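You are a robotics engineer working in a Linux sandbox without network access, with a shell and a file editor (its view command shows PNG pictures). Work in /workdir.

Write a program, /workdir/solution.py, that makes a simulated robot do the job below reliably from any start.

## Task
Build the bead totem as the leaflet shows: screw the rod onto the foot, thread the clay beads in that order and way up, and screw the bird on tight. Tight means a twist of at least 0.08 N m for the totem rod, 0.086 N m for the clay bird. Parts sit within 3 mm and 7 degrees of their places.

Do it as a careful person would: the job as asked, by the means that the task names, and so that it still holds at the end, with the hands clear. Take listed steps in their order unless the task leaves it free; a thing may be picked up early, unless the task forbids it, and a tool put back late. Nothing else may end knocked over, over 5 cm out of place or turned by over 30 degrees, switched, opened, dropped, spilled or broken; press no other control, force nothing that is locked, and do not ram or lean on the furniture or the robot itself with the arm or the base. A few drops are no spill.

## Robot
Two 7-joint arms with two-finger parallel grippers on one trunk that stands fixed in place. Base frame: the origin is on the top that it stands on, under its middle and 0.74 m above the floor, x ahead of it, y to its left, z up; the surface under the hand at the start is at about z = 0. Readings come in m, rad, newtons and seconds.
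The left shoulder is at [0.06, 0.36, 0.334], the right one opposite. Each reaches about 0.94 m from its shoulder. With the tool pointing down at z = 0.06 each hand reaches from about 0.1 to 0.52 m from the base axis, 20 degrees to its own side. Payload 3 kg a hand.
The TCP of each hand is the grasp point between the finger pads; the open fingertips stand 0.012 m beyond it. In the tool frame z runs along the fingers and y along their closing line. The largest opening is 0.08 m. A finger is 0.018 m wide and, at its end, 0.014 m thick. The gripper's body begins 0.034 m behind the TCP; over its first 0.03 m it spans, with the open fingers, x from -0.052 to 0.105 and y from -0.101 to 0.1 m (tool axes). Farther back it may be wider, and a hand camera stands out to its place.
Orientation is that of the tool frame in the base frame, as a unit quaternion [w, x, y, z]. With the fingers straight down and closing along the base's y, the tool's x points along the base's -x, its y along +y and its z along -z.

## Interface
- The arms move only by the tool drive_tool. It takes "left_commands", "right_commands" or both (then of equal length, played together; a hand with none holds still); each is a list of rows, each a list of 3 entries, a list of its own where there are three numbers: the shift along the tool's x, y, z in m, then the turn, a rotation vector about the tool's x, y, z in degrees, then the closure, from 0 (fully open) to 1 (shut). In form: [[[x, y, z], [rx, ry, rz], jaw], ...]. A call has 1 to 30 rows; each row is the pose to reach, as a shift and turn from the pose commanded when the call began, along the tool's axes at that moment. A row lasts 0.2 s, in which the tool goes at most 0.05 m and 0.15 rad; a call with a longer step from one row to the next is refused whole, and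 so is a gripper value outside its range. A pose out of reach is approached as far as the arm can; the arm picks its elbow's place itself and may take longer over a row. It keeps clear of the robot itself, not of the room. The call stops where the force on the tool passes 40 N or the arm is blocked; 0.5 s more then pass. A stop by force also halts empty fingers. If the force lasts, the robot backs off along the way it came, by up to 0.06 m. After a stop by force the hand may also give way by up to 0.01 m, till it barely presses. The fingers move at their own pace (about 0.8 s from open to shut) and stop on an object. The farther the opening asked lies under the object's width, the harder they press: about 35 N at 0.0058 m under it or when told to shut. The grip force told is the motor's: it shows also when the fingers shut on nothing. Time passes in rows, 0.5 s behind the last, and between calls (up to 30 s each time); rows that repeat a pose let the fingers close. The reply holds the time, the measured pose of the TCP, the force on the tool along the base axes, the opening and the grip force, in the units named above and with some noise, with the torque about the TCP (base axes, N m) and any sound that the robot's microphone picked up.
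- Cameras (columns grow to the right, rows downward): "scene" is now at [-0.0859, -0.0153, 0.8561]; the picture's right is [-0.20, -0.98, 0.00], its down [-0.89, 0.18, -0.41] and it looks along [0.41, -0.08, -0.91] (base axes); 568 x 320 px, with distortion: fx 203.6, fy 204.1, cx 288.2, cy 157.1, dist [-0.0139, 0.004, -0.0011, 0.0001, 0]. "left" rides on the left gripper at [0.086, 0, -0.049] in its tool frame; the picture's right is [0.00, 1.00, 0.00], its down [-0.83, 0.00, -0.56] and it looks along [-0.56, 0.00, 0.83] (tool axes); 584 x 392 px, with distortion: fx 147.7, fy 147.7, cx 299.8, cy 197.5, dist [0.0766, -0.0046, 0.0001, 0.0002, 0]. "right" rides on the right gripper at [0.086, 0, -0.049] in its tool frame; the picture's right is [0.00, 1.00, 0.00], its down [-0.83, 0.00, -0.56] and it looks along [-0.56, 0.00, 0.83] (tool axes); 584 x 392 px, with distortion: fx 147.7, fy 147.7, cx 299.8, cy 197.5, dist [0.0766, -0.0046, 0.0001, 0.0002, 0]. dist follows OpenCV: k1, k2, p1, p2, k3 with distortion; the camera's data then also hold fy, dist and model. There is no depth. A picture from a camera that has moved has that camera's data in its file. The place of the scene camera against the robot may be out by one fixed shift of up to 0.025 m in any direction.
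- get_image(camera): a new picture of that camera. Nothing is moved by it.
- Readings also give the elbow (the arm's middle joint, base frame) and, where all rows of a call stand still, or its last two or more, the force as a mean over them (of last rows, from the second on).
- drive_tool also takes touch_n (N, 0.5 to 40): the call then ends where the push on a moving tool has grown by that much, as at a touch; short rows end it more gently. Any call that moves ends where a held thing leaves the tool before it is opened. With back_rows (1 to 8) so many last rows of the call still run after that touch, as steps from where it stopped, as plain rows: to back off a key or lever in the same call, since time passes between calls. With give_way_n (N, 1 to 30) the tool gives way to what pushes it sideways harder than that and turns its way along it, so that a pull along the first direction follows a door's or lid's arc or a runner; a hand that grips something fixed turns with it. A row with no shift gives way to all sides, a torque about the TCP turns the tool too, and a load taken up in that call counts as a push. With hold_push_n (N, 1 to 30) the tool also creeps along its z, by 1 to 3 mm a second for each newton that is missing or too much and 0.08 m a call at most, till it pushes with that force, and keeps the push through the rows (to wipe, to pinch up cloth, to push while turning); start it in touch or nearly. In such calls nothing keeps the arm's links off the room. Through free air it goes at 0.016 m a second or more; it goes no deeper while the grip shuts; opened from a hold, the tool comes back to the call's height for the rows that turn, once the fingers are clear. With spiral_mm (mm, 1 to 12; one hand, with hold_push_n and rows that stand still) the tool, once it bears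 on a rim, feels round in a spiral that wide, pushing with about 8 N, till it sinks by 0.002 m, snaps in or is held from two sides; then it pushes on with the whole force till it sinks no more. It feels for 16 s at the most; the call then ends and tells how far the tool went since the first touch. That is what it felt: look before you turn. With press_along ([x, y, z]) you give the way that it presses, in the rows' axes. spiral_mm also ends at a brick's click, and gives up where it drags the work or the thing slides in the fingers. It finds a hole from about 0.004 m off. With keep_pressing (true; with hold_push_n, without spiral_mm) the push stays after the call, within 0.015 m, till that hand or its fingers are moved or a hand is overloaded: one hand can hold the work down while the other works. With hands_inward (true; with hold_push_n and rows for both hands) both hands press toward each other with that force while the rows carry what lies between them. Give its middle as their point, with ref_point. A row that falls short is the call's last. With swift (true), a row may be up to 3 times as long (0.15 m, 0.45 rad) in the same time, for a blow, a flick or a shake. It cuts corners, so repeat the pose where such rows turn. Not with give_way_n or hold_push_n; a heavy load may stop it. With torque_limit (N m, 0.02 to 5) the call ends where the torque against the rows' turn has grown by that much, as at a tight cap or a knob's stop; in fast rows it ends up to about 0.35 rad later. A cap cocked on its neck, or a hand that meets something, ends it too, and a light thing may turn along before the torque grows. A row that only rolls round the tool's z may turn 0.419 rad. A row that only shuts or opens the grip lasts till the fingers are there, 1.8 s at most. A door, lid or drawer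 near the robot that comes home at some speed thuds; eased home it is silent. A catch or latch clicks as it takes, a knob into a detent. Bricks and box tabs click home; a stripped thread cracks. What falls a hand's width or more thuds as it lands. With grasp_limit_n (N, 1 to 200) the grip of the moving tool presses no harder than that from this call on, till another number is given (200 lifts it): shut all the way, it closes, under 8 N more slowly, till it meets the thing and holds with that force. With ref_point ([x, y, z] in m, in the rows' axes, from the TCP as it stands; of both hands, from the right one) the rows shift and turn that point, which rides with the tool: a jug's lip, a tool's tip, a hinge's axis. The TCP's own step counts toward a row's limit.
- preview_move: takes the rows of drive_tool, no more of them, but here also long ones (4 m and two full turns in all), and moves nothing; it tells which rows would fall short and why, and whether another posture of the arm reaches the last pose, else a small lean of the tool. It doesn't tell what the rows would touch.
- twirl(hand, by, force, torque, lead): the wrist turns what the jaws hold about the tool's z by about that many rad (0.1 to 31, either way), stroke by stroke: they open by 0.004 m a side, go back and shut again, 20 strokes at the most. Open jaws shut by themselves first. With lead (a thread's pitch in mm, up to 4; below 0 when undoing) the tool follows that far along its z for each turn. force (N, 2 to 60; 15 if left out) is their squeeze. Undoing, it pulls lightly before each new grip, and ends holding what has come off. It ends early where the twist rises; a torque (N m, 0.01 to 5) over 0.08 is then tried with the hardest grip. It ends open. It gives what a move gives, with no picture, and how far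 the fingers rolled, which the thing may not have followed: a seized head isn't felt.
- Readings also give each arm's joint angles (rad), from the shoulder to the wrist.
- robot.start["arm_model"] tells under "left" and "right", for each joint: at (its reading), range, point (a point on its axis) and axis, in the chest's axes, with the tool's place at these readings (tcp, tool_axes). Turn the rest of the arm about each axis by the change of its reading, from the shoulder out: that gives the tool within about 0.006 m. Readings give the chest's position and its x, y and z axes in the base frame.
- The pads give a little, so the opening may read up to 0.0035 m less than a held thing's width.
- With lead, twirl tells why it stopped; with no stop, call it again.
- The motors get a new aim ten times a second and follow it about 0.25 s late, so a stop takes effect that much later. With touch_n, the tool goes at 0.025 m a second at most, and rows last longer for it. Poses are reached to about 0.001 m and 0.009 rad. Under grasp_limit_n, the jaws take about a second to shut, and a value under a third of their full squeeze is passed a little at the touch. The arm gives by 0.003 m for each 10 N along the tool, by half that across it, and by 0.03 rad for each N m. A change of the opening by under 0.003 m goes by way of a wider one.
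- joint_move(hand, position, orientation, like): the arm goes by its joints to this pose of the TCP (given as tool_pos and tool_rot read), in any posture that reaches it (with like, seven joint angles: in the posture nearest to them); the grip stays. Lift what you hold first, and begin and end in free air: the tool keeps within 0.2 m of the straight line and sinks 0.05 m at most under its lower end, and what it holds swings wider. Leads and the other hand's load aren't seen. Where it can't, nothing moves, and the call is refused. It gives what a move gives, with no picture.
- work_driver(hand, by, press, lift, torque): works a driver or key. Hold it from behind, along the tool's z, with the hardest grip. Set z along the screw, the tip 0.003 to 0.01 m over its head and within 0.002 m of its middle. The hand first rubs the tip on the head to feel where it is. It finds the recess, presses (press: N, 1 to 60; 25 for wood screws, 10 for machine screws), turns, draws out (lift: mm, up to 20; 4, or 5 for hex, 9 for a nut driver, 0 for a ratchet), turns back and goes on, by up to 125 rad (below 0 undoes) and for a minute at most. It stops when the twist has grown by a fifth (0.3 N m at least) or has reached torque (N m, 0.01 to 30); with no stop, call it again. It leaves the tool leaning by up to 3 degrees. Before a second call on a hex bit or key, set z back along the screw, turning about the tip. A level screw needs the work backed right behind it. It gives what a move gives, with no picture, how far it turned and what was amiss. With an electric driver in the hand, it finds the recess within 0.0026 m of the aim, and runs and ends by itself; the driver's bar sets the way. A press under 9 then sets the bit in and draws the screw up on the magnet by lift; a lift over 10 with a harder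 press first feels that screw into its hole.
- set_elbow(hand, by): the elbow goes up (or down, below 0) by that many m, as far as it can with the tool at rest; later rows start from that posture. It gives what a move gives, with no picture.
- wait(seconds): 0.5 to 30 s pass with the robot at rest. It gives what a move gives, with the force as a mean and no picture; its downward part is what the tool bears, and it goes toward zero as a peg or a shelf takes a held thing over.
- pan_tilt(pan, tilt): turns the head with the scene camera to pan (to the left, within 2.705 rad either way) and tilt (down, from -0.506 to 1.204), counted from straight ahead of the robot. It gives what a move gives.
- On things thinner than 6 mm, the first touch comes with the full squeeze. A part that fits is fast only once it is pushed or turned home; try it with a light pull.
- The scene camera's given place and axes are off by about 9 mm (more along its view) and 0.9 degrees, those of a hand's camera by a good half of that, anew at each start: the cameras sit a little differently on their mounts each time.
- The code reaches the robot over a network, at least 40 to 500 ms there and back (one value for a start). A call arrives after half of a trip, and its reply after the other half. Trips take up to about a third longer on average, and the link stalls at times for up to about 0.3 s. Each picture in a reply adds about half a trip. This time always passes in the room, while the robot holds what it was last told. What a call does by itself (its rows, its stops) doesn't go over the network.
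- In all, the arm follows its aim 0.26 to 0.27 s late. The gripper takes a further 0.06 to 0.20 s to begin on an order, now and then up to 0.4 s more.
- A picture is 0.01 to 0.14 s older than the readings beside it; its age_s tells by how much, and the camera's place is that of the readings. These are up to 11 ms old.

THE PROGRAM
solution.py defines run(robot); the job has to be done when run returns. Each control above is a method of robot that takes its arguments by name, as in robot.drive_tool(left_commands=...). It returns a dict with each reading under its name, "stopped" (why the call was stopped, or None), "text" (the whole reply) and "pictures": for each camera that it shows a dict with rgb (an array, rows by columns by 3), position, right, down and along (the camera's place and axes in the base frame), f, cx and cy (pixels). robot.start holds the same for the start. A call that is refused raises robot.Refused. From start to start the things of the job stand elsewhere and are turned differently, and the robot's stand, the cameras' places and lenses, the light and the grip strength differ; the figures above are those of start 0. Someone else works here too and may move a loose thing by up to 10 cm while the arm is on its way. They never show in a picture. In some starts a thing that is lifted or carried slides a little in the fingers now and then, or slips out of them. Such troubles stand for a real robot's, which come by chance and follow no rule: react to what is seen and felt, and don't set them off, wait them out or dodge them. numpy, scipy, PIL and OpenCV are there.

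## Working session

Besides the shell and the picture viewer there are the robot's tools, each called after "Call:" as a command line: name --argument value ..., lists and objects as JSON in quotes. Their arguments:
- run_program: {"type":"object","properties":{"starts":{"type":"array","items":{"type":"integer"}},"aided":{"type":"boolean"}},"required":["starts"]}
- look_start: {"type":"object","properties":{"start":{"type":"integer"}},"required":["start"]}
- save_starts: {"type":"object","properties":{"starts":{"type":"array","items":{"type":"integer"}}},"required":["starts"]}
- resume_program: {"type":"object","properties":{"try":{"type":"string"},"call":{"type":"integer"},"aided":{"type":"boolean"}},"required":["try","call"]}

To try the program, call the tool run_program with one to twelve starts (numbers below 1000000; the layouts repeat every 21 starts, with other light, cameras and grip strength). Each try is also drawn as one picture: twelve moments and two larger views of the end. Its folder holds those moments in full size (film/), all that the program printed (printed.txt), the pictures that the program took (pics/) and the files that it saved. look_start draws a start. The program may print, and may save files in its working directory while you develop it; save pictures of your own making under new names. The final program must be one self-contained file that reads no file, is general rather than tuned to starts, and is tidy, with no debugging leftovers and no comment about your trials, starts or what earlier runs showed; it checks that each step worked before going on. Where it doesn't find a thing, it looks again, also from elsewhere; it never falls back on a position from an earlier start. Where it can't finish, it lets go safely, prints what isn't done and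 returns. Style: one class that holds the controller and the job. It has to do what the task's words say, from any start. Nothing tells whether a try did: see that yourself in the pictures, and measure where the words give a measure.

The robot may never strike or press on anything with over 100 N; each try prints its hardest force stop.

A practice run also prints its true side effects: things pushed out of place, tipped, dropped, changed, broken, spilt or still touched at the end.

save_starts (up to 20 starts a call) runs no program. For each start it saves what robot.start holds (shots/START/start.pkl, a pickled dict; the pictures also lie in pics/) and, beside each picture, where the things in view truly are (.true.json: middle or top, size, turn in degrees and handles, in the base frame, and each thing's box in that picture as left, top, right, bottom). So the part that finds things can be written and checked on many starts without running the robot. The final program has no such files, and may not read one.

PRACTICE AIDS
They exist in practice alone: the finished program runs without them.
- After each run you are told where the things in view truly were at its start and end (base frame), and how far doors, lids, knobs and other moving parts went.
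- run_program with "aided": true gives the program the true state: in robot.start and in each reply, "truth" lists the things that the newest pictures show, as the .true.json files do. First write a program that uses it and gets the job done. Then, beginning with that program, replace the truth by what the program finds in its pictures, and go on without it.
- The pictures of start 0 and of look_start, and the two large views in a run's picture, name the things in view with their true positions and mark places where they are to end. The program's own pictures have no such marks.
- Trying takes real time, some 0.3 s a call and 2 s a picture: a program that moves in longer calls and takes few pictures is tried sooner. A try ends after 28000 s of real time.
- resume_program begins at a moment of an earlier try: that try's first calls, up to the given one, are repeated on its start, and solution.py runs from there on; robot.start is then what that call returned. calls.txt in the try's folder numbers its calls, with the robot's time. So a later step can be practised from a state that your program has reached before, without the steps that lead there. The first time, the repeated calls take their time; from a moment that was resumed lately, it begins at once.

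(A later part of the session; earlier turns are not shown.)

Call:
run_program --starts '[0,3,6,10,7,12]' --aided true

```text
start 0: the program ran to its end; ended at 280 s after 141 calls; force stops 0; side effects: totem drum is still touched; picture: runs/014_start0/film.png
truly, at the start (base frame, m): clay drum bead middle [0.269, -0.339, 0.01], turned 97.0 degrees; clay ball bead middle [0.191, 0.116, 0.015], turned 81.0 degrees; clay flower bead middle [0.148, -0.237, 0.008], turned 179.0 degrees; clay bowl bead middle [0.112, -0.041, 0.011], turned 98.0 degrees; clay barrel bead middle [0.408, -0.116, 0.009], turned -161.0 degrees; clay block bead middle [0.507, -0.358, 0.01], turned -150.0 degrees; clay wheel bead middle [0.435, -0.201, 0.008], turned 75.0 degrees; clay cone bead middle [0.325, -0.546, 0.012], turned -18.0 degrees; totem rod middle [0.32, -0.44, 0.107], turned 180.0 degrees; clay bird middle [0.399, 0.064, 0.023], turned 11.0 degrees; leaflet middle [0.592, -0.079, 0.133], turned -89.0 degrees; totem foot middle [0.28, -0.15, 0.022], turned -90.0 degrees
truly, at the end (base frame, m): clay drum bead middle [0.279, -0.15, 0.22], turned -1.0 degrees; clay ball bead middle [0.191, 0.116, 0.015], turned 81.0 degrees; clay flower bead middle [0.148, -0.237, 0.008], turned 179.0 degrees; clay bowl bead middle [0.112, -0.041, 0.011], turned 98.0 degrees; clay barrel bead middle [0.408, -0.116, 0.009], turned -161.0 degrees; clay block bead middle [0.507, -0.358, 0.01], turned -150.0 degrees; clay wheel bead middle [0.435, -0.201, 0.008], turned 75.0 degrees; clay cone bead middle [0.325, -0.546, 0.012], turned -18.0 degrees; totem rod middle [0.278, -0.151, 0.128], turned -89.0 degrees; clay bird middle [0.399, 0.064, 0.023], turned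 11.0 degrees; totem foot middle [0.278, -0.151, 0.022], turned -108.0 degrees; leaflet middle [0.592, -0.079, 0.133], turned -89.0 degrees; thumb nut middle [0.288, 0.235, 0.008], turned -180.0 degrees
139 the drum sticks on the rod [0.279, -0.15, 0.219] 1

start 3: the program ran to its end; ended at 946 s after 428 calls; force stops 0; side effects: none; picture: runs/014_start3/film.png
truly, at the start (base frame, m): clay drum bead middle [0.29, -0.102, 0.01], turned -122.0 degrees; clay ball bead middle [0.147, 0.135, 0.015], turned 21.0 degrees; clay flower bead middle [0.138, -0.043, 0.008], turned -133.0 degrees; clay bowl bead middle [0.055, 0.16, 0.011], turned 160.0 degrees; clay barrel bead middle [0.356, -0.052, 0.009], turned 89.0 degrees; clay block bead middle [0.377, -0.33, 0.01], turned 170.0 degrees; clay wheel bead middle [0.283, 0.212, 0.008], turned 4.0 degrees; clay cone bead middle [0.186, -0.308, 0.012], turned 140.0 degrees; totem rod middle [0.32, -0.24, 0.107], turned 180.0 degrees; clay bird middle [0.359, 0.333, 0.023], turned -92.0 degrees; leaflet middle [0.595, -0.029, 0.133], turned -87.0 degrees; totem foot middle [0.28, 0.05, 0.022], turned -90.0 degrees
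truly, at the end (base frame, m): clay drum bead middle [0.289, 0.029, 0.058], turned 59.0 degrees; clay ball bead middle [0.289, 0.029, 0.083], turned 69.0 degrees; clay flower bead middle [0.289, 0.03, 0.106], turned 158.0 degrees; clay bowl bead middle [0.289, 0.03, 0.125], turned -100.0 degrees; clay barrel bead middle [0.289, 0.03, 0.144], turned -145.0 degrees; clay block bead middle [0.289, 0.029, 0.163], turned -22.0 degrees; clay wheel bead middle [0.288, 0.029, 0.181], turned 121.0 degrees; clay cone bead middle [0.289, 0.029, 0.201], turned -112.0 degrees; totem rod middle [0.289, 0.029, 0.128], turned 174.0 degrees; clay bird middle [0.289, 0.029, 0.236], turned 134.0 degrees; totem foot middle [0.289, 0.029, 0.022], turned -148.0 degrees; leaflet middle [0.595, -0.029, 0.133], turned -87.0 degrees; leaflet middle [0.589, 0.67, 0.133], turned -90.0 degrees
bird snug 427

start 6: the program ran to its end; ended at 301 s after 148 calls; force stops 0; side effects: none; picture: runs/014_start6/film.png
truly, at the start (base frame, m): clay drum bead middle [0.286, 0.037, 0.01], turned 170.0 degrees; clay ball bead middle [0.09, -0.097, 0.015], turned 90.0 degrees; clay flower bead middle [0.115, -0.226, 0.008], turned -126.0 degrees; clay bowl bead middle [0.19, 0.102, 0.011], turned 160.0 degrees; clay barrel bead middle [0.213, 0.007, 0.009], turned -157.0 degrees; clay block bead middle [0.341, -0.108, 0.01], turned 13.0 degrees; clay wheel bead middle [0.352, 0.142, 0.008], turned 29.0 degrees; clay cone bead middle [0.249, -0.222, 0.012], turned 41.0 degrees; totem rod middle [0.27, -0.39, 0.107], turned 180.0 degrees; clay bird middle [0.103, 0.048, 0.023], turned -50.0 degrees; leaflet middle [0.533, -0.139, 0.133], turned -93.0 degrees
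truly, at the end (base frame, m): clay drum bead middle [0.231, -0.099, 0.058], turned 169.0 degrees; clay ball bead middle [0.09, -0.097, 0.015], turned 90.0 degrees; clay flower bead middle [0.115, -0.226, 0.008], turned -126.0 degrees; clay bowl bead middle [0.19, 0.102, 0.011], turned 160.0 degrees; clay barrel bead middle [0.213, 0.007, 0.009], turned -157.0 degrees; clay block bead middle [0.341, -0.108, 0.01], turned 13.0 degrees; clay wheel bead middle [0.352, 0.142, 0.008], turned 29.0 degrees; clay cone bead middle [0.249, -0.222, 0.012], turned 41.0 degrees; totem rod middle [0.231, -0.1, 0.128], turned -100.0 degrees; clay bird middle [0.103, 0.048, 0.023], turned -50.0 degrees
127 no hand reaches the ball [0.09, -0.097, 0.015] 0
133 no hand reaches the ball [0.09, -0.097, 0.015] 0
139 no hand reaches the ball [0.09, -0.097, 0.015] 0
145 no hand reaches the ball [0.09, -0.097, 0.015] 0

start 10: the program ran to its end; ended at 846 s after 383 calls; force stops 0; side effects: none; picture: runs/014_start10/film.png
truly, at the start (base frame, m): clay drum bead middle [0.2, -0.266, 0.01], turned -24.0 degrees; clay ball bead middle [0.436, -0.063, 0.015], turned -52.0 degrees; clay flower bead middle [0.187, -0.179, 0.008], turned 80.0 degrees; clay bowl bead middle [0.377, 0.064, 0.011], turned 164.0 degrees; clay barrel bead middle [0.188, 0.201, 0.009], turned 128.0 degrees; clay block bead middle [0.253, -0.195, 0.01], turned 107.0 degrees; clay wheel bead middle [0.137, 0.127, 0.008], turned -172.0 degrees; clay cone bead middle [0.378, -0.166, 0.012], turned 106.0 degrees; totem rod middle [0.32, -0.34, 0.107], turned 180.0 degrees; clay bird middle [0.084, 0.024, 0.023], turned 93.0 degrees; leaflet middle [0.597, -0.044, 0.133], turned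 -90.0 degrees; totem foot middle [0.28, -0.05, 0.022], turned -90.0 degrees
truly, at the end (base frame, m): clay drum bead middle [0.281, -0.051, 0.058], turned 34.0 degrees; clay flower bead middle [0.281, -0.05, 0.106], turned -135.0 degrees; clay bowl bead middle [0.281, -0.05, 0.125], turned -149.0 degrees; clay barrel bead middle [0.281, -0.052, 0.144], turned 94.0 degrees; clay block bead middle [0.281, -0.051, 0.163], turned 135.0 degrees; clay wheel bead middle [0.28, -0.051, 0.181], turned 78.0 degrees; clay cone bead middle [0.281, -0.051, 0.201], turned 113.0 degrees; totem rod middle [0.281, -0.051, 0.128], turned -104.0 degrees; clay bird middle [0.281, -0.052, 0.236], turned 125.0 degrees; totem foot middle [0.281, -0.051, 0.022], turned -92.0 degrees; leaflet middle [0.597, -0.044, 0.133], turned -90.0 degrees; thumb nut middle [0.288, 0.335, 0.008], turned -180.0 degrees
183 bowl was moved [0.3, 0.052, 0.011] 0
bird snug 383

start 7: the program ran to its end; ended at 268 s after 139 calls; force stops 0; side effects: totem ball is still touched; picture: runs/014_start7/film.png
truly, at the start (base frame, m): clay drum bead middle [0.289, -0.482, 0.01], turned -109.0 degrees; clay ball bead middle [0.101, -0.064, 0.015], turned -149.0 degrees; clay flower bead middle [0.42, -0.075, 0.008], turned 31.0 degrees; clay bowl bead middle [0.385, 0.188, 0.011], turned 119.0 degrees; clay barrel bead middle [0.405, -0.261, 0.009], turned -97.0 degrees; clay block bead middle [0.341, -0.249, 0.01], turned 77.0 degrees; clay wheel bead middle [0.278, 0.169, 0.008], turned -99.0 degrees; clay cone bead middle [0.209, -0.238, 0.012], turned 130.0 degrees; totem rod middle [0.32, -0.39, 0.107], turned 180.0 degrees; clay bird middle [0.272, 0.028, 0.023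], turned -117.0 degrees; leaflet middle [0.59, -0.139, 0.133], turned -90.0 degrees; totem foot middle [0.28, -0.1, 0.022], turned -90.0 degrees
truly, at the end (base frame, m): clay drum bead middle [0.279, -0.1, 0.058], turned 34.0 degrees; clay ball bead middle [0.112, -0.081, 0.06], turned -149.0 degrees; clay flower bead middle [0.42, -0.075, 0.008], turned 31.0 degrees; clay bowl bead middle [0.385, 0.188, 0.011], turned 119.0 degrees; clay barrel bead middle [0.405, -0.261, 0.009], turned -97.0 degrees; clay block bead middle [0.341, -0.249, 0.01], turned 77.0 degrees; clay wheel bead middle [0.278, 0.169, 0.008], turned -99.0 degrees; clay cone bead middle [0.209, -0.238, 0.012], turned 130.0 degrees; totem rod middle [0.28, -0.1, 0.128], turned -89.0 degrees; clay bird middle [0.272, 0.028, 0.023], turned -117.0 degrees; totem foot middle [0.28, -0.1, 0.022], turned -90.0 degrees; thumb nut middle [0.225, 0.295, 0.008], turned -180.0 degrees; thumb nut middle [0.288, 0.285, 0.008], turned -180.0 degrees
137 the hand finds no way to the totem [0.112, -0.081, 0.06] 0

start 12: the program ran to its end; ended at 358 s after 172 calls; force stops 0; side effects: none; picture: runs/014_start12/film.png
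truly, at the start (base frame, m): clay drum bead middle [0.369, -0.398, 0.01], turned -6.0 degrees; clay ball bead middle [0.338, -0.067, 0.015], turned -96.0 degrees; clay flower bead middle [0.061, -0.196, 0.008], turned 27.0 degrees; clay bowl bead middle [0.127, 0.117, 0.011], turned 159.0 degrees; clay barrel bead middle [0.301, 0.075, 0.009], turned -109.0 degrees; clay block bead middle [0.156, -0.228, 0.01], turned 71.0 degrees; clay wheel bead middle [0.295, 0.211, 0.008], turned 130.0 degrees; clay cone bead middle [0.303, -0.261, 0.012], turned 11.0 degrees; totem rod middle [0.27, -0.39, 0.107], turned 180.0 degrees; clay bird middle [0.162, 0.023, 0.023], turned -6.0 degrees; leaflet middle [0.532, -0.031, 0.133], turned -96.0 degrees; totem foot middle [0.23, -0.1, 0.022], turned -90.0 degrees
truly, at the end (base frame, m): clay drum bead middle [0.229, -0.101, 0.058], turned -101.0 degrees; clay ball bead middle [0.23, -0.1, 0.083], turned 0.0 degrees; clay flower bead middle [0.061, -0.196, 0.008], turned 27.0 degrees; clay bowl bead middle [0.127, 0.117, 0.011], turned 159.0 degrees; clay barrel bead middle [0.301, 0.075, 0.009], turned -109.0 degrees; clay block bead middle [0.156, -0.228, 0.01], turned 71.0 degrees; clay wheel bead middle [0.295, 0.211, 0.008], turned 130.0 degrees; clay cone bead middle [0.303, -0.261, 0.012], turned 11.0 degrees; totem rod middle [0.229, -0.101, 0.128], turned -137.0 degrees; clay bird middle [0.162, 0.023, 0.023], turned -6.0 degrees
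151 no hand reaches the flower [0.061, -0.196, 0.008] 0
157 no hand reaches the flower [0.061, -0.196, 0.008] 0
163 no hand reaches the flower [0.061, -0.196, 0.008] 0
169 no hand reaches the flower [0.061, -0.196, 0.008] 0
```

```bash
cd /workdir; cat dev/lg.py; grep -n "T foot" -B2 runs/014_start3/log.txt | cut -c1-200 | head -120
```

```text
"""lg.py run_start from to : compact log"""
import sys,re
d=sys.argv[1]; R=[tuple(map(int,a.split('-'))) for a in sys.argv[2:]] or [(0,9999)]; n=0
a,b=d.split('_') if '_' in d else (d,'*')
import glob
for l in open(glob.glob(f'runs/{int(a):03d}_start{b}/log.txt')[0]):
    m=re.match(r'#(\d+)',l)
    if m: n=int(m[1])
    if any(x<=n<=y for x,y in R):
        l=l.replace('_run_code/','').replace('<module>/','').replace("'stopped': ",'').replace('the force on the tool changed by as much as was asked','TOUCH').replace(', ',' ')
        l=re.sub(r'(?<![\d])0\.(\d)',r'.\1',l); print(re.sub(' +',' ',l.rstrip())[:260])
56-#63 100.1 screw/stroke/roll l [0.2814, 0.0498, 0.2029] F [-1.4, 3.7, 0.8] o 0.0078 36.2 
57-        T rod [0.282, 0.05, 0.133] -146.0 0
58:        T foot [0.282, 0.05, 0.022] -91.0 0
59-#64 103.3 screw/stroke/roll l [0.2812, 0.0485, 0.2028] F [0.8, -0.5, 0.2] o 0.0198 0.1 
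60-        T rod [0.281, 0.051, 0.133] -146.0 0
61:        T foot [0.281, 0.051, 0.022] -91.0 0
62-#65 107.7 screw/stroke/roll l [0.281, 0.05, 0.2027] F [-0.7, 5.3, 3.3] o 0.0077 36.1 
63-        T rod [0.282, 0.049, 0.133] 33.0 1
64:        T foot [0.282, 0.05, 0.022] -92.0 1
65-#66 111.7 screw/stroke/roll l [0.2808, 0.0502, 0.2015] F [-0.6, 0.4, 0.0] o 0.0196 0.0 
66-        T rod [0.282, 0.051, 0.132] 33.0 0
67:        T foot [0.282, 0.051, 0.022] -92.0 0
68-#67 116.0 screw/stroke/roll l [0.2816, 0.0497, 0.2009] F [1.4, 2.3, 0.3] o 0.0078 35.8 
69-        T rod [0.282, 0.05, 0.132] -147.0 0
70:        T foot [0.282, 0.05, 0.022] -92.0 0
--
76-#71 131.7 screw/stroke/roll l [0.2819, 0.0494, 0.2006] F [1.7, -0.8, -0.4] o 0.0077 36.1 
77-        T rod [0.282, 0.049, 0.131] -148.0 0
78:        T foot [0.282, 0.049, 0.022] -93.0 0
--
80-#73 139.2 screw/stroke/roll l [0.2812, 0.0483, 0.201] F [0.2, -4.9, -0.1] o 0.0077 35.9 
81-        T rod [0.281, 0.048, 0.131] 32.0 1
82:        T foot [0.281, 0.047, 0.022] -96.0 1
83-#74 142.3 screw/stroke/roll l [0.2806, 0.0496, 0.1997] F [-0.9, 0.5, 0.1] o 0.0199 0.1 
84-        T rod [0.281, 0.047, 0.13] 32.0 0
85:        T foot [0.281, 0.047, 0.022] -96.0 0
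86-#75 146.5 screw/stroke/roll l [0.2798, 0.0506, 0.1992] F [-2.7, 2.1, 0.0] o 0.0076 36.0 
87-        T rod [0.278, 0.053, 0.13] -148.0 0
88:        T foot [0.278, 0.053, 0.022] -104.0 0
--
90-#77 154.6 screw/stroke/roll l [0.2808, 0.05, 0.2023] F [-3.0, 4.2, 5.4] o 0.0076 35.9 
91-        T rod [0.282, 0.049, 0.132] 30.0 3
92:        T foot [0.279, 0.053, 0.025] -105.0 3
93-#78 158.6 screw/stroke/roll l [0.2812, 0.0498, 0.1968] F [-0.6, -0.5, -0.4] o 0.0194 0.0 
94-        T rod [0.278, 0.054, 0.129] 29.0 0
95:        T foot [0.278, 0.054, 0.022] -105.0 0
96-#79 163.5 screw/stroke/roll l [0.2804, 0.0502, 0.1989] F [-1.2, 5.7, 7.0] o 0.0073 35.7 
97-        T rod [0.281, 0.049, 0.131] -153.0 3
98:        T foot [0.279, 0.053, 0.024] -105.0 3
99-#80 167.8 screw/stroke/roll l [0.2808, 0.0493, 0.1966] F [-0.4, 0.1, 0.0] o 0.0197 0.0 
100-        T rod [0.279, 0.054, 0.129] -154.0 0
101:        T foot [0.279, 0.054, 0.022] -105.0 0
102-#81 173.2 screw/stroke/roll l [0.281, 0.0507, 0.1992] F [-0.6, 6.4, 7.7] o 0.0075 36.4 
103-        T rod [0.283, 0.05, 0.131] 24.0 3
104:        T foot [0.28, 0.055, 0.025] -107.0 3
105-#82 177.1 screw/stroke/roll l [0.2811, 0.0494, 0.1957] F [-0.1, 0.3, -0.6] o 0.0196 0.1 
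106-        T rod [0.28, 0.056, 0.128] 24.0 0
107:        T foot [0.28, 0.056, 0.022] -107.0 0
108-#83 182.7 screw/stroke/roll l [0.2827, 0.0481, 0.1963] F [3.3, -3.6, 3.0] o 0.0074 35.5 
109-        T rod [0.287, 0.041, 0.129] -155.0 2
110:        T foot [0.289, 0.039, 0.023] -135.0 1
111-#84 186.9 screw/stroke/roll l [0.2811, 0.0474, 0.1977] F [1.4, -4.0, 3.2] o 0.0195 0.0 
112-        T rod [0.289, 0.06, 0.136] -155.0 9
113:        T foot [0.289, 0.043, 0.031] -136.0 9
114-#85 191.3 screw/stroke/roll l [0.2812, 0.0495, 0.1961] F [0.1, 0.5, 0.3] o 0.0001 25.3 
115-        T rod [0.289, 0.039, 0.128] -155.0 0
116:        T foot [0.289, 0.039, 0.022] -136.0 0
117-#86 194.6 screw/stroke/roll l [0.2808, 0.0491, 0.1965] F [-0.2, -0.8, -0.3] o 0.0202 0.0 
118-        T rod [0.29, 0.04, 0.128] -155.0 0
119:        T foot [0.29, 0.04, 0.022] -136.0 0
120-#87 200.9 screw/stroke/roll l [0.2831, 0.0476, 0.1991] F [4.0, -1.8, 3.6] o 0.0 28.0 
121-        T rod [0.271, 0.046, 0.136] -153.0 8
122:        T foot [0.286, 0.041, 0.031] -136.0 8
123-#88 205.1 screw/stroke/roll l [0.2815, 0.0489, 0.1941] F [0.8, 0.5, -0.1] o 0.0201 0.0 
124-        T rod [0.289, 0.039, 0.128] -154.0 0
125:        T foot [0.289, 0.039, 0.022] -137.0 0
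126-#89 210.7 screw/stroke/roll l [0.2823, 0.0477, 0.197] F [5.0, -2.1, 5.0] o 0.0 28.1 
127-        T rod [0.271, 0.046, 0.136] -153.0 9
128:        T foot [0.286, 0.041, 0.031] -136.0 8
129-#90 215.0 screw/stroke/roll l [0.2806, 0.049, 0.1934] F [-0.2, 0.3, -0.4] o 0.0202 0.0 
130-        T rod [0.289, 0.039, 0.128] -154.0 0
131:        T foot [0.289, 0.039, 0.022] -137.0 0
132-#91 221.4 screw/stroke/roll l [0.282, 0.0484, 0.1964] F [4.1, -1.3, 7.1] o 0.0 27.5 
133-        T rod [0.27, 0.045, 0.136] -168.0 9
134:        T foot [0.285, 0.038, 0.031] -139.0 9
135-#92 225.6 screw/stroke/roll l [0.2811, 0.0495, 0.1927] F [0.3, 0.5, 0.3] o 0.02 0.1 
136-        T rod [0.288, 0.037, 0.128] -102.0 0
137:        T foot [0.288, 0.037, 0.022] -139.0 0
138-#93 229.2 screw/stroke/roll l [0.283, 0.0495, 0.1941] F [2.8, 0.8, -0.7] o 0.0 28.3 {'stopped': 'stopped in row 10 (left hand): the torque grew by the amount asked'}
139-        T rod [0.282, 0.033, 0.131] -102.0 3
140:        T foot [0.287, 0.036, 0.025] -139.0 3
141-#94 232.0 screw/stroke/roll l [0.2826, 0.0481, 0.1947] F [-0.5, 0.4, -0.1] o 0.0202 0.0 
142-        T rod [0.289, 0.036, 0.128] -102.0 0
143:        T foot [0.289, 0.036, 0.022] -140.0 0
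--
150-#102 256.6 screw/stroke/roll l [0.2842, 0.0481, 0.1964] F [3.8, -1.4, 5.0] o 0.0 27.8 
151-        T rod [0.271, 0.044, 0.136] -108.0 8
152:        T foot [0.285, 0.038, 0.031] -140.0 8
153-#103 260.6 screw/stroke/roll l [0.283, 0.049, 0.1921] F [-0.4, -0.2, 0.1] o 0.0199 0.1 
154-        T rod [0.288, 0.035, 0.128] -68.0 0
155:        T foot [0.288, 0.035, 0.022] -142.0 0
156-#104 264.5 screw/stroke/roll l [0.2847, 0.049, 0.1946] F [3.0, 0.9, -1.0] o 0.0 28.2 {'stopped': 'stopped in row 11 (left hand): the torque grew by the amount asked'}
157-        T rod [0.28, 0.033, 0.132] -68.0 4
158:        T foot [0.287, 0.035, 0.026] -142.0 4
159-#105 267.2 screw/stroke/roll l [0.2842, 0.0488, 0.1942] F [0.3, -0.7, 1.0] o 0.0202 0.0 
160-        T rod [0.289, 0.034, 0.128] -69.0 0
161:        T foot [0.289, 0.034, 0.022] -142.0 0
--
168-#113 291.4 screw/stroke/roll l [0.2845, 0.0486, 0.1968] F [3.2, -1.5, 5.3] o 0.0001 27.8 
169-        T rod [0.271, 0.044, 0.136] -77.0 9
170:        T foot [0.285, 0.036, 0.031] -142.0 9
171-#114 295.6 screw/stroke/roll l [0.284, 0.0494, 0.1912] F [-1.1, -0.5, 0.1] o 0.0201 0.0 
172-        T rod [0.288, 0.033, 0.128] 0.0 0
173:        T foot [0.288, 0.033, 0.022] -143.0 0
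174-#115 299.1 screw/stroke/roll l [0.2868, 0.0491, 0.1923] F [3.9, 1.3, 0.0] o 0.0 27.9 {'stopped': 'stopped in row 10 (left hand): the torque grew by the amount asked'}
175-        T rod [0.283, 0.032, 0.131] 0.0 2
176:        T foot [0.287, 0.033, 0.024] -143.0 2
177-#116 301.6 screw/stroke/roll l [0.2863, 0.0487, 0.194] F [-0.3, 1.1, 0.9] o 0.0198 0.0 
178-        T rod [0.289, 0.033, 0.128] -1.0 0
179:        T foot [0.289, 0.033, 0.022] -144.0 0
--
186-#124 325.4 screw/stroke/roll l [0.2879, 0.0469, 0.1966] F [3.0, -1.7, -0.8] o 0.0 28.3 {'stopped': 'stopped in row 16 (left hand): the torque grew by the amount asked'}
187-        T rod [0.274, 0.041, 0.135] -14.0 7
188:        T foot [0.286, 0.035, 0.03] -144.0 7
189-#125 328.5 screw/stroke/roll l [0.2881, 0.0473, 0.1922] F [-0.2, -0.6, 0.1] o 0.02 0.1 
190-        T rod [0.288, 0.031, 0.128] 11.0 0
191:        T foot [0.288, 0.031, 0.022] -146.0 0
--
198-#133 351.9 screw/stroke/roll l [0.2907, 0.0467, 0.1947] F [2.3, -0.6, 0.2] o 0.0001 27.9 {'stopped': 'stopped in row 14 (left hand): the torque grew by the amount asked'}
199-        T rod [0.278, 0.035, 0.133] 8.0 5
```

```bash
cd /workdir; python3 dev/lg.py 14_0 55-141 | cut -c1-190
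```

```text
#56 84.6 travel l [.3994 -.3292 .2151] F [.4 -.1 -1.5] o .0078 19.1
 T rod [.399 -.331 .146] -150.0 1
 T rod [.399 -.331 .145] -150.0 1
 in hand [-.0004 -.0017 .0015] tilt 1
#58 86.5 set_down/move l [.3991 -.3312 .1707] F [.09 -.37 -1.59] o .0078 19.6
 T rod [.399 -.332 .102] -150.0 1
#59 88.6 set_down/move l [.3993 -.3294 .1645] F [-.9 .0 -.4] o .0078 19.4 {'stopped in row 7 (left hand): TOUCH'}
 T rod [.399 -.331 .096] -150.0 1
#60 90.3 set_down/set_jaw l [.3993 -.3294 .1644] F [-.07 -.01 -.02] o .0796 .1
 T rod [.399 -.332 .095] -150.0 0
#61 91.9 set_down/move l [.3988 -.3296 .215] F [.03 .26 .35] o .0796 .0
#62 93.4 park/travel l [.6607 -.0788 .4326] F [.1 .3 .6] o .0796 .1
#63 95.5 park/travel l [.4638 .7178 .5043] F [.7 .2 -.2] o .0796 .1
#64 99.1 travel l [.6382 .0272 .4995] F [-.3 -.4 -.2] o .0796 .0
#65 100.9 travel l [.3999 -.3302 .2154] F [.4 -1.4 -.9] o .0796 .1
#67 102.6 pick/move l [.3986 -.3321 .2041] F [.2 .06 -.42] o .0281 .0
#68 105.3 pick/move l [.3992 -.3311 .1662] F [.13 -.31 -.13] o .0281 .0
#69 106.7 pick/settle/move l [.3994 -.332 .1652] F [.39 -.13 -.05] o .0281 .1
#71 109.2 pick/set_jaw l [.3993 -.332 .1651] F [-.24 .07 -.06] o .0082 22.8
 T rod [.4 -.332 .095] -150.0 0
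#73 111.6 pick/move l [.3992 -.3326 .2134] F [-.13 .15 -1.21] o .0082 22.6
 T rod [.399 -.333 .144] -150.0 0
 in hand [-.0004 -.0002 -.0002] tilt 0
#75 115.4 travel l [.2797 -.1504 .2487] F [.4 -.2 -.7] o .0082 22.7
 T rod [.28 -.15 .179] -78.0 0
 T rod [.28 -.15 .179] -79.0 0
 in hand [-.0001 .0003 .0001] tilt 0
#77 117.3 screw/put_over/settle/move l [.28 -.1481 .2154] F [.35 -.34 -1.58] o .0082 22.3
 T rod [.28 -.148 .146] -79.0 0
#78 118.6 screw/put_over/settle/move l [.28 -.1506 .2156] F [-.04 .02 -1.19] o .0082 22.7
 T rod [.28 -.151 .146] -79.0 1
#79 120.0 screw/put_over/settle/move l [.2801 -.1509 .2167] F [.09 .05 -.97] o .0082 23.0
 T rod [.28 -.151 .147] -78.0 0
#80 121.3 screw/put_over/settle/move l [.2801 -.1499 .2154] F [.09 -.01 -1.11] o .0082 22.2
 T rod [.28 -.15 .146] -79.0 0
 in hand [ .0005 -.0005 -.0002] tilt 0
#82 124.2 screw/put_over/move l [.2801 -.1504 .2028] F [-.3 .7 -.7] o .0082 22.2 {'stopped in row 9 (left hand): TOUCH'}
 T rod [.28 -.15 .134] -78.0 0
rests at [ .2797 -.1498 .0377]
#83 128.1 screw/stroke/roll l [.2798 -.1504 .2023] F [.6 4.4 1.9] o .0082 22.5
 T rod [.28 -.15 .133] 101.0 0
#84 131.7 screw/stroke/roll l [.2786 -.1514 .2025] F [.6 .3 .4] o .0198 .0
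#86 137.1 screw/stroke/roll l [.2795 -.1509 .2018] F [1.0 1.8 -2.1] o .0076 35.3
 T rod [.279 -.151 .133] -79.0 0
#87 140.4 screw/stroke/roll l [.2786 -.1515 .2044] F [-.3 -.3 -.4] o .0197 .0
 T rod [.28 -.15 .133] -79.0 0
#88 144.7 screw/stroke/roll l [.2796 -.1506 .2035] F [-1.5 2.7 1.0] o .0078 35.2
 T rod [.279 -.15 .132] 101.0 0
 T foot [.279 -.15 .022] -89.0 0
#89 148.7 screw/stroke/roll l [.28 -.1516 .202] F [.7 -.4 -1.0] o .0197 .1
#90 152.8 screw/stroke/roll l [.2793 -.1497 .202] F [-3.0 2.7 1.8] o .0075 34.8
 T rod [.28 -.15 .132] -79.0 0
 T foot [.279 -.15 .022] -90.0 0
#91 156.4 screw/stroke/roll l [.2804 -.1504 .2014] F [.6 .4 -.5] o .0194 .0
 T rod [.279 -.149 .132] -80.0 0
 T foot [.279 -.149 .022] -91.0 0
#92 160.8 screw/stroke/roll l [.2789 -.1492 .2012] F [-3.6 2.3 3.4] o .0078 35.2
 T rod [.28 -.15 .131] 100.0 0
#93 164.8 screw/stroke/roll l [.2799 -.1508 .2016] F [1.3 -.3 -.1] o .0196 .1
 T rod [.279 -.149 .131] 100.0 0
#94 168.9 screw/stroke/roll l [.2786 -.1493 .2015] F [-2.4 4.3 4.2] o .008 35.3
 T rod [.28 -.15 .131] -80.0 0
#95 172.9 screw/stroke/roll l [.2806 -.1497 .2007] F [.4 .6 .5] o .0198 .0
 T rod [.279 -.149 .131] -80.0 0
#96 177.2 screw/stroke/roll l [.2793 -.1497 .2001] F [-.9 3.0 .1] o .0076 34.8
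 T rod [.279 -.15 .13] 100.0 0
 T foot [.279 -.15 .022] -91.0 0
#97 180.4 screw/stroke/roll l [.2798 -.1503 .2005] F [.2 .4 -.3] o .0196 .1
#98 184.7 screw/stroke/roll l [.2798 -.15 .2003] F [-1.4 1.7 .2] o .0074 35.0
 T rod [.28 -.15 .13] -80.0 0
#99 187.9 screw/stroke/roll l [.2793 -.1505 .1991] F [.4 .4 -.2] o .0197 .1
 T rod [.279 -.15 .13] -80.0 0
#100 192.2 screw/stroke/roll l [.279 -.1495 .1982] F [-1.3 .7 -.7] o .0078 35.0
 T rod [.28 -.15 .129] 101.0 0
#101 195.4 screw/stroke/roll l [.2799 -.1507 .2008] F [-1.1 -.2 .1] o .0196 .0
 T rod [.279 -.15 .129] 101.0 0
#102 199.9 screw/stroke/roll l [.2794 -.1495 .2003] F [-.5 3.2 -.1] o .008 34.4
 T rod [.28 -.15 .129] -79.0 0
 T foot [.28 -.149 .022] -91.0 0
#103 203.1 screw/stroke/roll l [.2784 -.1506 .1989] F [-.4 .7 .0] o .0196 .1
 T rod [.28 -.149 .129] -79.0 0
#104 208.2 screw/stroke/roll l [.2801 -.1496 .1981] F [-.3 -.7 -3.3] o .0076 35.3
 T rod [.28 -.15 .128] 102.0 0
 T foot [.28 -.15 .022] -91.0 0
#105 212.1 screw/stroke/roll l [.2803 -.15 .1995] F [.5 -.1 -.2] o .0199 .1
#106 216.1 screw/stroke/roll l [.2796 -.1489 .199] F [1.9 2.2 -.7] o .0077 34.7 {'stopped in row 16 (left hand): the torque grew by the amount asked'}
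 T rod [.28 -.149 .128] -70.0 0
 T foot [.28 -.149 .022] -91.0 0
#107 219.4 screw/stroke/roll l [.2792 -.1498 .1971] F [-.4 .1 .7] o .0195 .0
#109 226.3 screw/stroke/roll l [.2792 -.1488 .1972] F [-.6 3.8 .0] o .0079 35.1
 T rod [.279 -.149 .128] -84.0 0
 T foot [.279 -.148 .022] -104.0 0
#110 228.1 screw/stroke/roll l [.279 -.1501 .1975] F [1.0 -.1 -1.0] o .0196 .1
 T rod [.279 -.148 .128] -84.0 0
#111 231.2 screw/stroke/roll l [.2781 -.1511 .1971] F [-.4 -.2 -.1] o .0078 35.2 {'stopped in row 9 (left hand): the torque grew by the amount asked'}
 T rod [.278 -.151 .128] -88.0 0
 T foot [.278 -.151 .022] -108.0 0
#112 233.7 screw/stroke/roll l [.278 -.1511 .1971] F [.0 -1.4 -2.8] o .0078 35.2
#113 236.2 screw/stroke/roll l [.2784 -.1516 .1985] F [-.1 -.9 -.3] o .0198 .2
 T rod [.278 -.151 .128] -89.0 0
#114 238.0 screw/set_jaw l [.2783 -.1516 .1986] F [.18 -.26 .04] o .08 .2
#115 239.7 screw/move l [.2762 -.1518 .2569] F [-.28 .02 .14] o .08 .2
#117 244.0 park/travel l [.4663 .7168 .5038] F [-.1 .1 .3] o .08 .1
#118 249.3 travel r [.2691 -.3391 .0642] F [-.2 -.3 -1.1] o .08 .0
#120 251.0 pick/move r [.2676 -.3388 .0535] F [.02 -.18 -.21] o .0741 .0
#121 253.8 pick/move r [.2708 -.3391 .0149] F [-.05 .1 -.24] o .0741 .0
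#122 255.1 pick/settle/move r [.2682 -.3386 .0137] F [-.38 .03 .07] o .0741 .1
#124 258.0 pick/set_jaw r [.2682 -.3386 .0135] F [-.05 -.09 .01] o .0537 17.4
 T drum [.269 -.338 .01] 97.0 0
#126 260.7 pick/move r [.2689 -.3394 .0643] F [-.07 .04 -.5] o .0537 17.5
 T drum [.269 -.339 .061] 97.0 0
 in hand [-.0006 -.0004 -.0002] tilt 0
 REFUSED joint_move right it found no way there; nothing moved [ 1.34 -.85 -.59 2.86 -.49 1.1 -.41]
 REFUSED joint_move right it found no way there; nothing moved [ .94 -.33 -.62 2.83 -1.53 .44 -.6 ]
#128 264.6 r [.3862 -.2576 .1195] F [.0 .0 -1.1] o .0537 17.1
 T drum [.388 -.258 .117] 73.0 25
#129 266.3 r [.4284 -.2086 .1981] F [.0 .4 -1.3] o .0537 17.5
 T drum [.431 -.209 .195] 46.0 34
#130 268.8 travel r [.28 -.1496 .2766] F [.2 .6 -1.7] o .0537 17.7
 T drum [.28 -.15 .273] .0 0
 in hand [-.0003 -0. .0001] tilt 0
#132 270.6 thread/put_over/settle/move r [.2763 -.1509 .2438] F [.14 .2 -1.13] o .0537 18.0
 T drum [.277 -.151 .24] .0 0
#133 272.0 thread/put_over/settle/move r [.2783 -.15 .2447] F [.16 .2 -.86] o .0537 18.0
 T drum [.278 -.15 .241] -1.0 0
 in hand [-.0008 .0003 .0002] tilt 0
#135 274.6 thread/put_over/move r [.2799 -.1494 .2351] F [-1.9 .6 -.5] o .0537 17.6 {'stopped in row 8 (right hand): TOUCH'}
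 T drum [.28 -.15 .232] -1.0 0
#136 276.4 thread/move r [.2782 -.1491 .2221] F [-.6 -.3 -1.1] o .0537 17.5 {'stopped in row 6 (right hand): TOUCH'}
 T drum [.278 -.15 .219] -1.0 1
SETBACK the drum sticks on the rod
#137 279.1 r [.2786 -.1495 .2226] F [-2.64 -.59 -1.57] o .0537 17.7
 T drum [.279 -.15 .219] -1.0 1
```

```bash
cd /workdir; python3 dev/lg.py 14_3 50-66 | cut -c1-190; for s in 6 7 10 12; do echo == $s; grep "T foot" runs/014_start$s/log.txt | tail -2; grep "stroke/roll" runs/014_start$s/log.txt | grep "o 0.007" | head -16 | sed 's/.*roll//' | cut -c1-70 | paste - - | cut -c1-200; done
```

```text
#50 75.7 pick/set_jaw l [.32 -.2404 .1769] F [-.06 .22 .06] o .0079 21.3
#52 78.5 pick/move l [.3209 -.2394 .2267] F [-.15 .29 -1.16] o .0079 21.3
 T rod [.321 -.239 .158] 179.0 0
 in hand [ 0. .0003 -.0007] tilt 0
#54 82.1 travel l [.2803 .0499 .2478] F [.5 -.3 -.8] o .0079 20.9
 T rod [.28 .05 .179] -146.0 0
 T rod [.28 .05 .179] -147.0 0
 in hand [ .0001 -0. -.0006] tilt 0
#56 84.0 screw/put_over/settle/move l [.2795 .0495 .2147] F [.14 -.06 -1.8] o .0079 21.7
 T rod [.279 .05 .145] -146.0 0
#57 85.4 screw/put_over/settle/move l [.2805 .0494 .2164] F [.3 .01 -1.15] o .0079 21.5
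 T rod [.28 .05 .147] -147.0 0
 in hand [ .0003 -0. 0. ] tilt 0
#59 88.3 screw/put_over/move l [.2803 .0497 .2029] F [-1.7 .1 -2.4] o .0079 20.6 {'stopped in row 9 (left hand): TOUCH'}
 T rod [.28 .05 .134] -146.0 0
rests at [.2808 .05 .038 ]
#60 92.4 screw/stroke/roll l [.2808 .0499 .2025] F [-1.9 2.3 .2] o .0079 21.2
 T rod [.281 .05 .133] 34.0 0
#61 95.6 screw/stroke/roll l [.2817 .0497 .2029] F [-.2 .9 -1.1] o .0198 .1
 T rod [.28 .05 .133] 34.0 0
#63 100.1 screw/stroke/roll l [.2814 .0498 .2029] F [-1.4 3.7 .8] o .0078 36.2
 T rod [.282 .05 .133] -146.0 0
 T foot [.282 .05 .022] -91.0 0
#64 103.3 screw/stroke/roll l [.2812 .0485 .2028] F [.8 -.5 .2] o .0198 .1
 T rod [.281 .051 .133] -146.0 0
 T foot [.281 .051 .022] -91.0 0
#65 107.7 screw/stroke/roll l [.281 .05 .2027] F [-.7 5.3 3.3] o .0077 36.1
 T rod [.282 .049 .133] 33.0 1
 T foot [.282 .05 .022] -92.0 1
#66 111.7 screw/stroke/roll l [.2808 .0502 .2015] F [-.6 .4 .0] o .0196 .0
 T rod [.282 .051 .132] 33.0 0
 T foot [.282 .051 .022] -92.0 0
== 6
        T foot [0.231, -0.1, 0.022] -91.0 0
 l [0.2303, -0.1005, 0.2022] F [-1.6, 3.6, 0.1] o 0.0078 22.4 	 l [0.2302, -0.0997, 0.2025] F [-3.0, 2.4, 0.6] o 0.0078 21.9 
 l [0.2301, -0.0998, 0.2023] F [-2.3, 2.9, 0.0] o 0.0079 21.7 	 l [0.2299, -0.0998, 0.2017] F [-1.2, 2.4, 0.5] o 0.0079 22.4 
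 l [0.2299, -0.1, 0.2009] F [-0.5, 1.6, 0.1] o 0.0079 22.1 	 l [0.2301, -0.1002, 0.2007] F [-0.9, 3.3, -0.2] o 0.0076 22.4 
 l [0.2304, -0.1002, 0.1996] F [-1.6, 3.2, 0.3] o 0.0076 22.0 	 l [0.2302, -0.0998, 0.1991] F [-1.0, 2.5, -0.8] o 0.0075 21.9 
 l [0.2302, -0.1003, 0.1986] F [-0.9, 3.5, 1.4] o 0.0077 21.8 	 l [0.23, -0.1005, 0.1981] F [0.5, 3.1, 0.4] o 0.0078 22.5 
 l [0.2307, -0.0997, 0.1981] F [1.0, 0.3, -0.2] o 0.0076 22.0 {'stoppe	 l [0.2305, -0.0995, 0.1972] F [1.4, -0.2, -0.1] o 0.0074 21.9 
== 7
 l [0.2795, -0.0998, 0.2019] F [1.9, -1.3, -3.2] o 0.0078 23.4 	 l [0.2799, -0.1001, 0.2029] F [1.5, -1.4, 1.2] o 0.0079 23.1 
 l [0.2801, -0.1003, 0.2022] F [2.1, -1.5, 0.2] o 0.0078 22.4 	 l [0.2802, -0.0994, 0.2017] F [-0.8, -2.3, -0.7] o 0.0075 22.9 
 l [0.2799, -0.1, 0.2014] F [0.7, -0.7, -0.5] o 0.0076 23.2 	 l [0.2799, -0.1, 0.2007] F [-1.4, -3.9, -0.8] o 0.0078 22.9 
 l [0.28, -0.0995, 0.2005] F [-0.3, -1.9, -2.3] o 0.0077 23.0 	 l [0.2799, -0.1, 0.1996] F [-0.4, -3.3, 0.0] o 0.0076 22.7 
 l [0.2798, -0.1, 0.1994] F [0.3, -1.2, 0.6] o 0.0078 23.1 	 l [0.2799, -0.1, 0.1986] F [0.4, -1.0, 0.0] o 0.0077 23.6 
 l [0.2794, -0.1, 0.1984] F [-1.1, 0.6, -0.4] o 0.0078 22.8 {'stopped'	 l [0.2797, -0.1002, 0.1979] F [-0.6, 1.1, 1.0] o 0.0079 22.9 
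 l [0.2797, -0.0999, 0.1979] F [-0.2, -0.4, 0.6] o 0.0077 23.1 {'stopp	 l [0.2798, -0.0999, 0.1979] F [-0.1, 0.7, 1.5] o 0.0077 23.2 
== 10
        T foot [0.281, -0.05, 0.022] -91.0 0
        T foot [0.281, -0.051, 0.022] -92.0 0
 l [0.2802, -0.0502, 0.2024] F [-2.1, 2.5, 0.0] o 0.0077 22.4 	 l [0.2801, -0.0497, 0.2029] F [-3.1, 2.0, 2.7] o 0.0077 28.1 
 l [0.2801, -0.0507, 0.2014] F [-0.4, 3.5, 1.3] o 0.0078 28.1 	 l [0.28, -0.05, 0.2004] F [-0.9, 2.4, -0.3] o 0.0076 27.5 
 l [0.28, -0.0502, 0.201] F [-0.7, 2.7, 0.1] o 0.0077 28.6 	 l [0.2806, -0.0508, 0.2008] F [-1.0, 3.5, -0.2] o 0.0076 27.9 
 l [0.2803, -0.0503, 0.1994] F [0.2, 2.7, 0.9] o 0.0078 28.0 	 l [0.2807, -0.0499, 0.1986] F [-0.6, 2.7, 0.5] o 0.0077 28.3 
 l [0.2806, -0.0503, 0.1993] F [-0.3, 3.8, 1.4] o 0.0076 28.4 	 l [0.2802, -0.0504, 0.198] F [0.3, 3.1, -0.3] o 0.0074 28.1 
 l [0.2802, -0.05, 0.1972] F [0.2, 0.3, -0.6] o 0.0077 28.3 	 l [0.28, -0.0502, 0.1969] F [-0.2, -0.5, 1.1] o 0.0077 28.1 {'stopped
 l [0.28, -0.0502, 0.1969] F [-0.7, 0.2, 0.1] o 0.0077 28.0 	
== 12
        T foot [0.231, -0.101, 0.022] -98.0 0
        T foot [0.229, -0.101, 0.022] -100.0 0
 l [0.2302, -0.1, 0.2028] F [-1.1, 3.3, 0.2] o 0.0075 28.3 	 l [0.2311, -0.101, 0.2022] F [0.5, 1.9, 0.0] o 0.0075 42.8 
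 l [0.2305, -0.1011, 0.2033] F [1.9, -2.9, -0.6] o 0.0076 42.8 	 l [0.2306, -0.1017, 0.2017] F [1.9, -3.0, 0.5] o 0.0077 42.9 
 l [0.23, -0.1016, 0.202] F [1.9, -3.7, -0.5] o 0.0076 43.2 	 l [0.2298, -0.1014, 0.2003] F [-0.8, -2.7, 0.8] o 0.0077 43.2 
 l [0.2297, -0.1009, 0.1999] F [-3.1, 0.7, -0.4] o 0.0074 43.1 	 l [0.23, -0.101, 0.1995] F [-1.1, 0.6, -0.1] o 0.0076 43.1 
 l [0.2306, -0.0997, 0.1991] F [-0.3, 3.9, 1.1] o 0.0075 43.3 	 l [0.2308, -0.1007, 0.1983] F [2.2, -1.4, 0.0] o 0.0076 42.9 
 l [0.23, -0.1017, 0.1985] F [-0.1, 1.1, 0.1] o 0.0076 42.6 {'stopped'	 l [0.2295, -0.1015, 0.198] F [0.8, 0.1, 0.2] o 0.0075 42.9 {'stopped'
 l [0.2295, -0.1015, 0.198] F [0.1, -0.4, 0.5] o 0.0075 43.0 	
```

```bash
cd /workdir; python3 dev/lg.py 14_10 335-383 | cut -c1-170; python3 dev/lg.py 14_0 40-55 | cut -c1-170
```

```text
#335 715.2 pick/move r [.1223 .0524 .0557] F [.06 -.12 -.39] o .0262 16.6
 T bird [.113 .045 .05] 50.0 2
 in hand [.0032 .0001 .0047] tilt 2
#337 721.4 travel r [.569 -.4136 .7495] F [.9 .6 -.5] o .0261 16.1
 T bird [.578 -.414 .74] 136.0 100
#338 724.5 travel r [.4061 -.4091 .0785] F [-.1 .7 -.9] o .0261 16.5
 T bird [.395 -.41 .073] 17.0 2
 in hand [.003 .0003 .0039] tilt 2
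#340 726.9 set_down/move r [.4062 -.4079 .0364] F [.11 -.11 -.91] o .026 16.4
 T bird [.394 -.409 .031] 17.0 2
#341 729.4 set_down/move r [.4066 -.4105 .0288] F [.6 -.2 .2] o .026 16.2 {'stopped in row 8 (right hand): TOUCH'}
 T bird [.395 -.412 .023] 17.0 1
#342 731.2 set_down/set_jaw r [.4066 -.4104 .0288] F [-.05 -.11 -.11] o .0796 .0
 T bird [.395 -.412 .023] 17.0 0
#343 733.0 set_down/move r [.4043 -.4102 .0776] F [-.22 -.34 .62] o .0796 .1
#344 735.2 park/travel r [.4649 -.7177 .5044] F [.1 -.8 -.8] o .0796 .1
#345 739.7 travel r [.4008 -.411 .0735] F [-.5 -.3 -.4] o .0796 .0
#347 742.9 pick/move r [.3958 -.4119 .0637] F [.3 .19 .09] o .0454 .2
#348 745.9 pick/move r [.3953 -.4109 .0233] F [-.24 .04 -.06] o .0454 .0
#349 747.4 pick/settle/move r [.3953 -.4122 .0249] F [-.44 -.04 .12] o .0454 .1
#351 751.0 pick/set_jaw r [.3954 -.4123 .025] F [.1 -.13 .07] o .0253 16.0
#353 754.0 pick/move r [.3937 -.4128 .0738] F [-.19 .15 -.17] o .0253 16.2
 T bird [.394 -.413 .072] 17.0 0
 in hand [-.0005 -.0002 -.0001] tilt 0
#355 759.1 travel r [.438 -.1949 .228] F [.2 -.6 -1.5] o .0253 16.2
 T bird [.438 -.194 .227] 93.0 28
#356 761.4 travel r [.281 -.0505 .2877] F [.9 .1 -.7] o .0253 16.4
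 T bird [.281 -.051 .286] 157.0 1
 T bird [.281 -.051 .286] 157.0 0
 in hand [-.0001 .0005 -.0002] tilt 0
#358 763.9 screw/put_over/settle/move r [.2801 -.0515 .2564] F [.05 .54 -.77] o .0253 16.7
 T bird [.28 -.051 .254] 158.0 0
#359 765.4 screw/put_over/settle/move r [.2812 -.0506 .2559] F [-.12 -.18 -.45] o .0253 16.5
 T bird [.281 -.051 .254] 157.0 0
#360 767.0 screw/put_over/settle/move r [.2812 -.0506 .2559] F [.44 -.09 -.64] o .0253 16.2
#361 768.5 screw/put_over/settle/move r [.2812 -.0506 .2559] F [.11 .1 -.68] o .0253 16.2
 in hand [-.0003 .0005 0. ] tilt 0
#363 771.8 screw/put_over/move r [.2809 -.0517 .2421] F [3.4 .0 -4.3] o .0253 16.2 {'stopped in row 9 (right hand): TOUCH'}
 T wheel [.28 -.051 .181] 78.0 0
 T cone [.281 -.052 .201] 113.0 0
 T bird [.281 -.052 .24] 157.0 0
rests at [ .2814 -.0518 .2171]
#364 776.0 screw/stroke/roll r [.2805 -.051 .2414] F [-.4 .0 3.3] o .0251 26.6
 T wheel [.281 -.051 .181] 78.0 0
 T cone [.281 -.051 .201] 113.0 0
 T bird [.28 -.051 .24] -23.0 0
#365 779.8 screw/stroke/roll r [.2798 -.0515 .2418] F [.3 .6 -.2] o .0797 .1
#367 785.2 screw/stroke/roll r [.281 -.0516 .2414] F [2.9 1.4 -.5] o .0251 28.5
 T flower [.281 -.051 .106] -135.0 0
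 T wheel [.28 -.051 .181] 78.0 0
 T cone [.28 -.052 .201] 113.0 0
 T bird [.281 -.052 .239] 156.0 0
#368 789.1 screw/stroke/roll r [.2796 -.0512 .2433] F [.1 -.1 .3] o .0796 .0
 T flower [.281 -.05 .106] -135.0 0
 T cone [.281 -.051 .201] 113.0 0
 T bird [.282 -.052 .239] 156.0 0
#369 793.9 screw/stroke/roll r [.2813 -.0517 .243] F [3.2 .8 .2] o .0255 28.1
 T flower [.281 -.051 .106] -135.0 0
 T block [.28 -.051 .163] 135.0 0
 T cone [.28 -.052 .201] 113.0 0
 T bird [.279 -.051 .239] -24.0 0
#370 797.9 screw/stroke/roll r [.2805 -.0512 .2419] F [.1 -.5 .1] o .0801 .2
 T flower [.281 -.05 .106] -135.0 0
 T block [.281 -.051 .163] 135.0 0
 T cone [.281 -.052 .201] 113.0 0
 T bird [.28 -.051 .239] -24.0 0
#371 802.6 screw/stroke/roll r [.2809 -.0513 .2415] F [3.3 .1 .2] o .0252 27.9
 T flower [.281 -.051 .106] -135.0 0
 T block [.28 -.051 .163] 135.0 0
 T cone [.28 -.052 .201] 112.0 0
 T rod [.28 -.051 .128] -104.0 0
 T bird [.281 -.052 .238] 156.0 0
#372 806.4 screw/stroke/roll r [.2812 -.051 .2417] F [-.5 -.6 -.3] o .0801 .0
 T block [.281 -.051 .163] 135.0 0
 T wheel [.281 -.051 .181] 78.0 0
 T cone [.281 -.051 .201] 113.0 0
 T rod [.281 -.051 .128] -104.0 0
 T bird [.282 -.052 .238] 156.0 0
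#373 811.1 screw/stroke/roll r [.2805 -.0516 .2415] F [1.3 1.5 .4] o .0253 28.1
 T wheel [.28 -.052 .181] 78.0 0
 T cone [.281 -.052 .201] 113.0 0
 T bird [.28 -.051 .238] -24.0 0
#374 814.7 screw/stroke/roll r [.2799 -.051 .2419] F [-.1 .3 -.1] o .08 .0
 T wheel [.281 -.051 .181] 78.0 0
 T cone [.281 -.051 .201] 113.0 0
#375 819.4 screw/stroke/roll r [.2809 -.0519 .2414] F [3.0 .4 .4] o .0252 27.9
 T barrel [.28 -.052 .144] 94.0 0
 T block [.28 -.051 .163] 135.0 0
 T wheel [.28 -.052 .181] 78.0 0
 T cone [.28 -.052 .201] 113.0 0
 T rod [.28 -.051 .128] -104.0 0
 T bird [.281 -.052 .237] 156.0 0
#376 823.0 screw/stroke/roll r [.2801 -.0512 .241] F [.3 -.8 -.1] o .0796 .1
 T flower [.281 -.05 .106] -135.0 0
 T bowl [.281 -.05 .125] -149.0 0
 T barrel [.281 -.052 .144] 94.0 0
 T block [.281 -.051 .163] 135.0 0
 T wheel [.28 -.051 .181] 78.0 0
 T cone [.281 -.051 .201] 113.0 0
 T rod [.281 -.051 .128] -104.0 0
 T bird [.281 -.051 .237] 156.0 0
#377 827.8 screw/stroke/roll r [.2808 -.0517 .2408] F [1.8 .2 .0] o .0253 28.3
 T drum [.281 -.051 .058] 34.0 0
 T flower [.281 -.051 .106] -135.0 0
 T bowl [.281 -.051 .125] -149.0 0
 T block [.28 -.051 .163] 135.0 0
 T cone [.28 -.052 .201] 113.0 0
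 T bird [.28 -.051 .237] -24.0 0
#378 831.3 screw/stroke/roll r [.2802 -.0511 .2404] F [.7 -.6 -1.1] o .08 .0
 T flower [.281 -.05 .106] -135.0 0
 T bowl [.281 -.05 .125] -149.0 0
 T block [.281 -.051 .163] 135.0 0
 T cone [.281 -.051 .201] 113.0 0
#379 836.1 screw/stroke/roll r [.2808 -.0516 .24] F [2.2 .8 .5] o .0251 28.4
 T bowl [.281 -.051 .125] -149.0 0
 T block [.28 -.051 .163] 135.0 0
 T cone [.28 -.051 .201] 113.0 0
 T bird [.281 -.052 .236] 155.0 0
#380 839.8 screw/stroke/roll r [.2805 -.0516 .2399] F [.3 .2 -.2] o .08 .1
 T bowl [.281 -.05 .125] -149.0 0
 T block [.281 -.051 .163] 135.0 0
 T cone [.281 -.051 .201] 113.0 0
 T bird [.281 -.051 .236] 156.0 0
#381 842.6 screw/stroke/roll r [.2807 -.0513 .2398] F [-1.3 .3 .1] o .0255 28.0 {'stopped in row 5 (right hand): the torque grew by the amount asked'}
 T bird [.281 -.052 .236] 125.0 0
#382 845.1 screw/stroke/roll r [.2807 -.0513 .2397] F [.1 -.4 .3] o .0797 .0
#41 57.9 travel r [.3303 -.0505 .3105] F [.5 .8 -.3] o .08 .1
#42 59.1 r [.3303 -.0506 .3105] F [-.05 .14 .0] o .08 .1
#44 63.6 park/travel r [.465 -.7168 .5041] F [.2 -.6 1.2] o .08 .0
#45 67.3 travel l [.7134 .416 .5315] F [.0 -.2 -.2] o .0802 .0
#46 70.6 travel l [.321 -.4261 .2257] F [-.2 .2 .3] o .0802 .1
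#48 73.1 pick/move l [.3189 -.4293 .2142] F [.02 -.16 -.01] o .0282 .1
#49 75.8 pick/move l [.3207 -.4397 .1767] F [.23 .0 -.24] o .0282 .0
#50 77.1 pick/settle/move l [.3195 -.4394 .1763] F [-.12 -.16 -.07] o .0282 .1
#52 79.6 pick/set_jaw l [.3195 -.4394 .1763] F [.26 .02 .32] o .0078 19.3
 T rod [.32 -.44 .107] -180.0 0
#54 82.3 pick/move l [.3195 -.4266 .2252] F [-.07 -.04 -1.07] o .0078 19.4
 T rod [.32 -.428 .156] -179.0 1
 in hand [-.0006 -.0008 .0006] tilt 1
```

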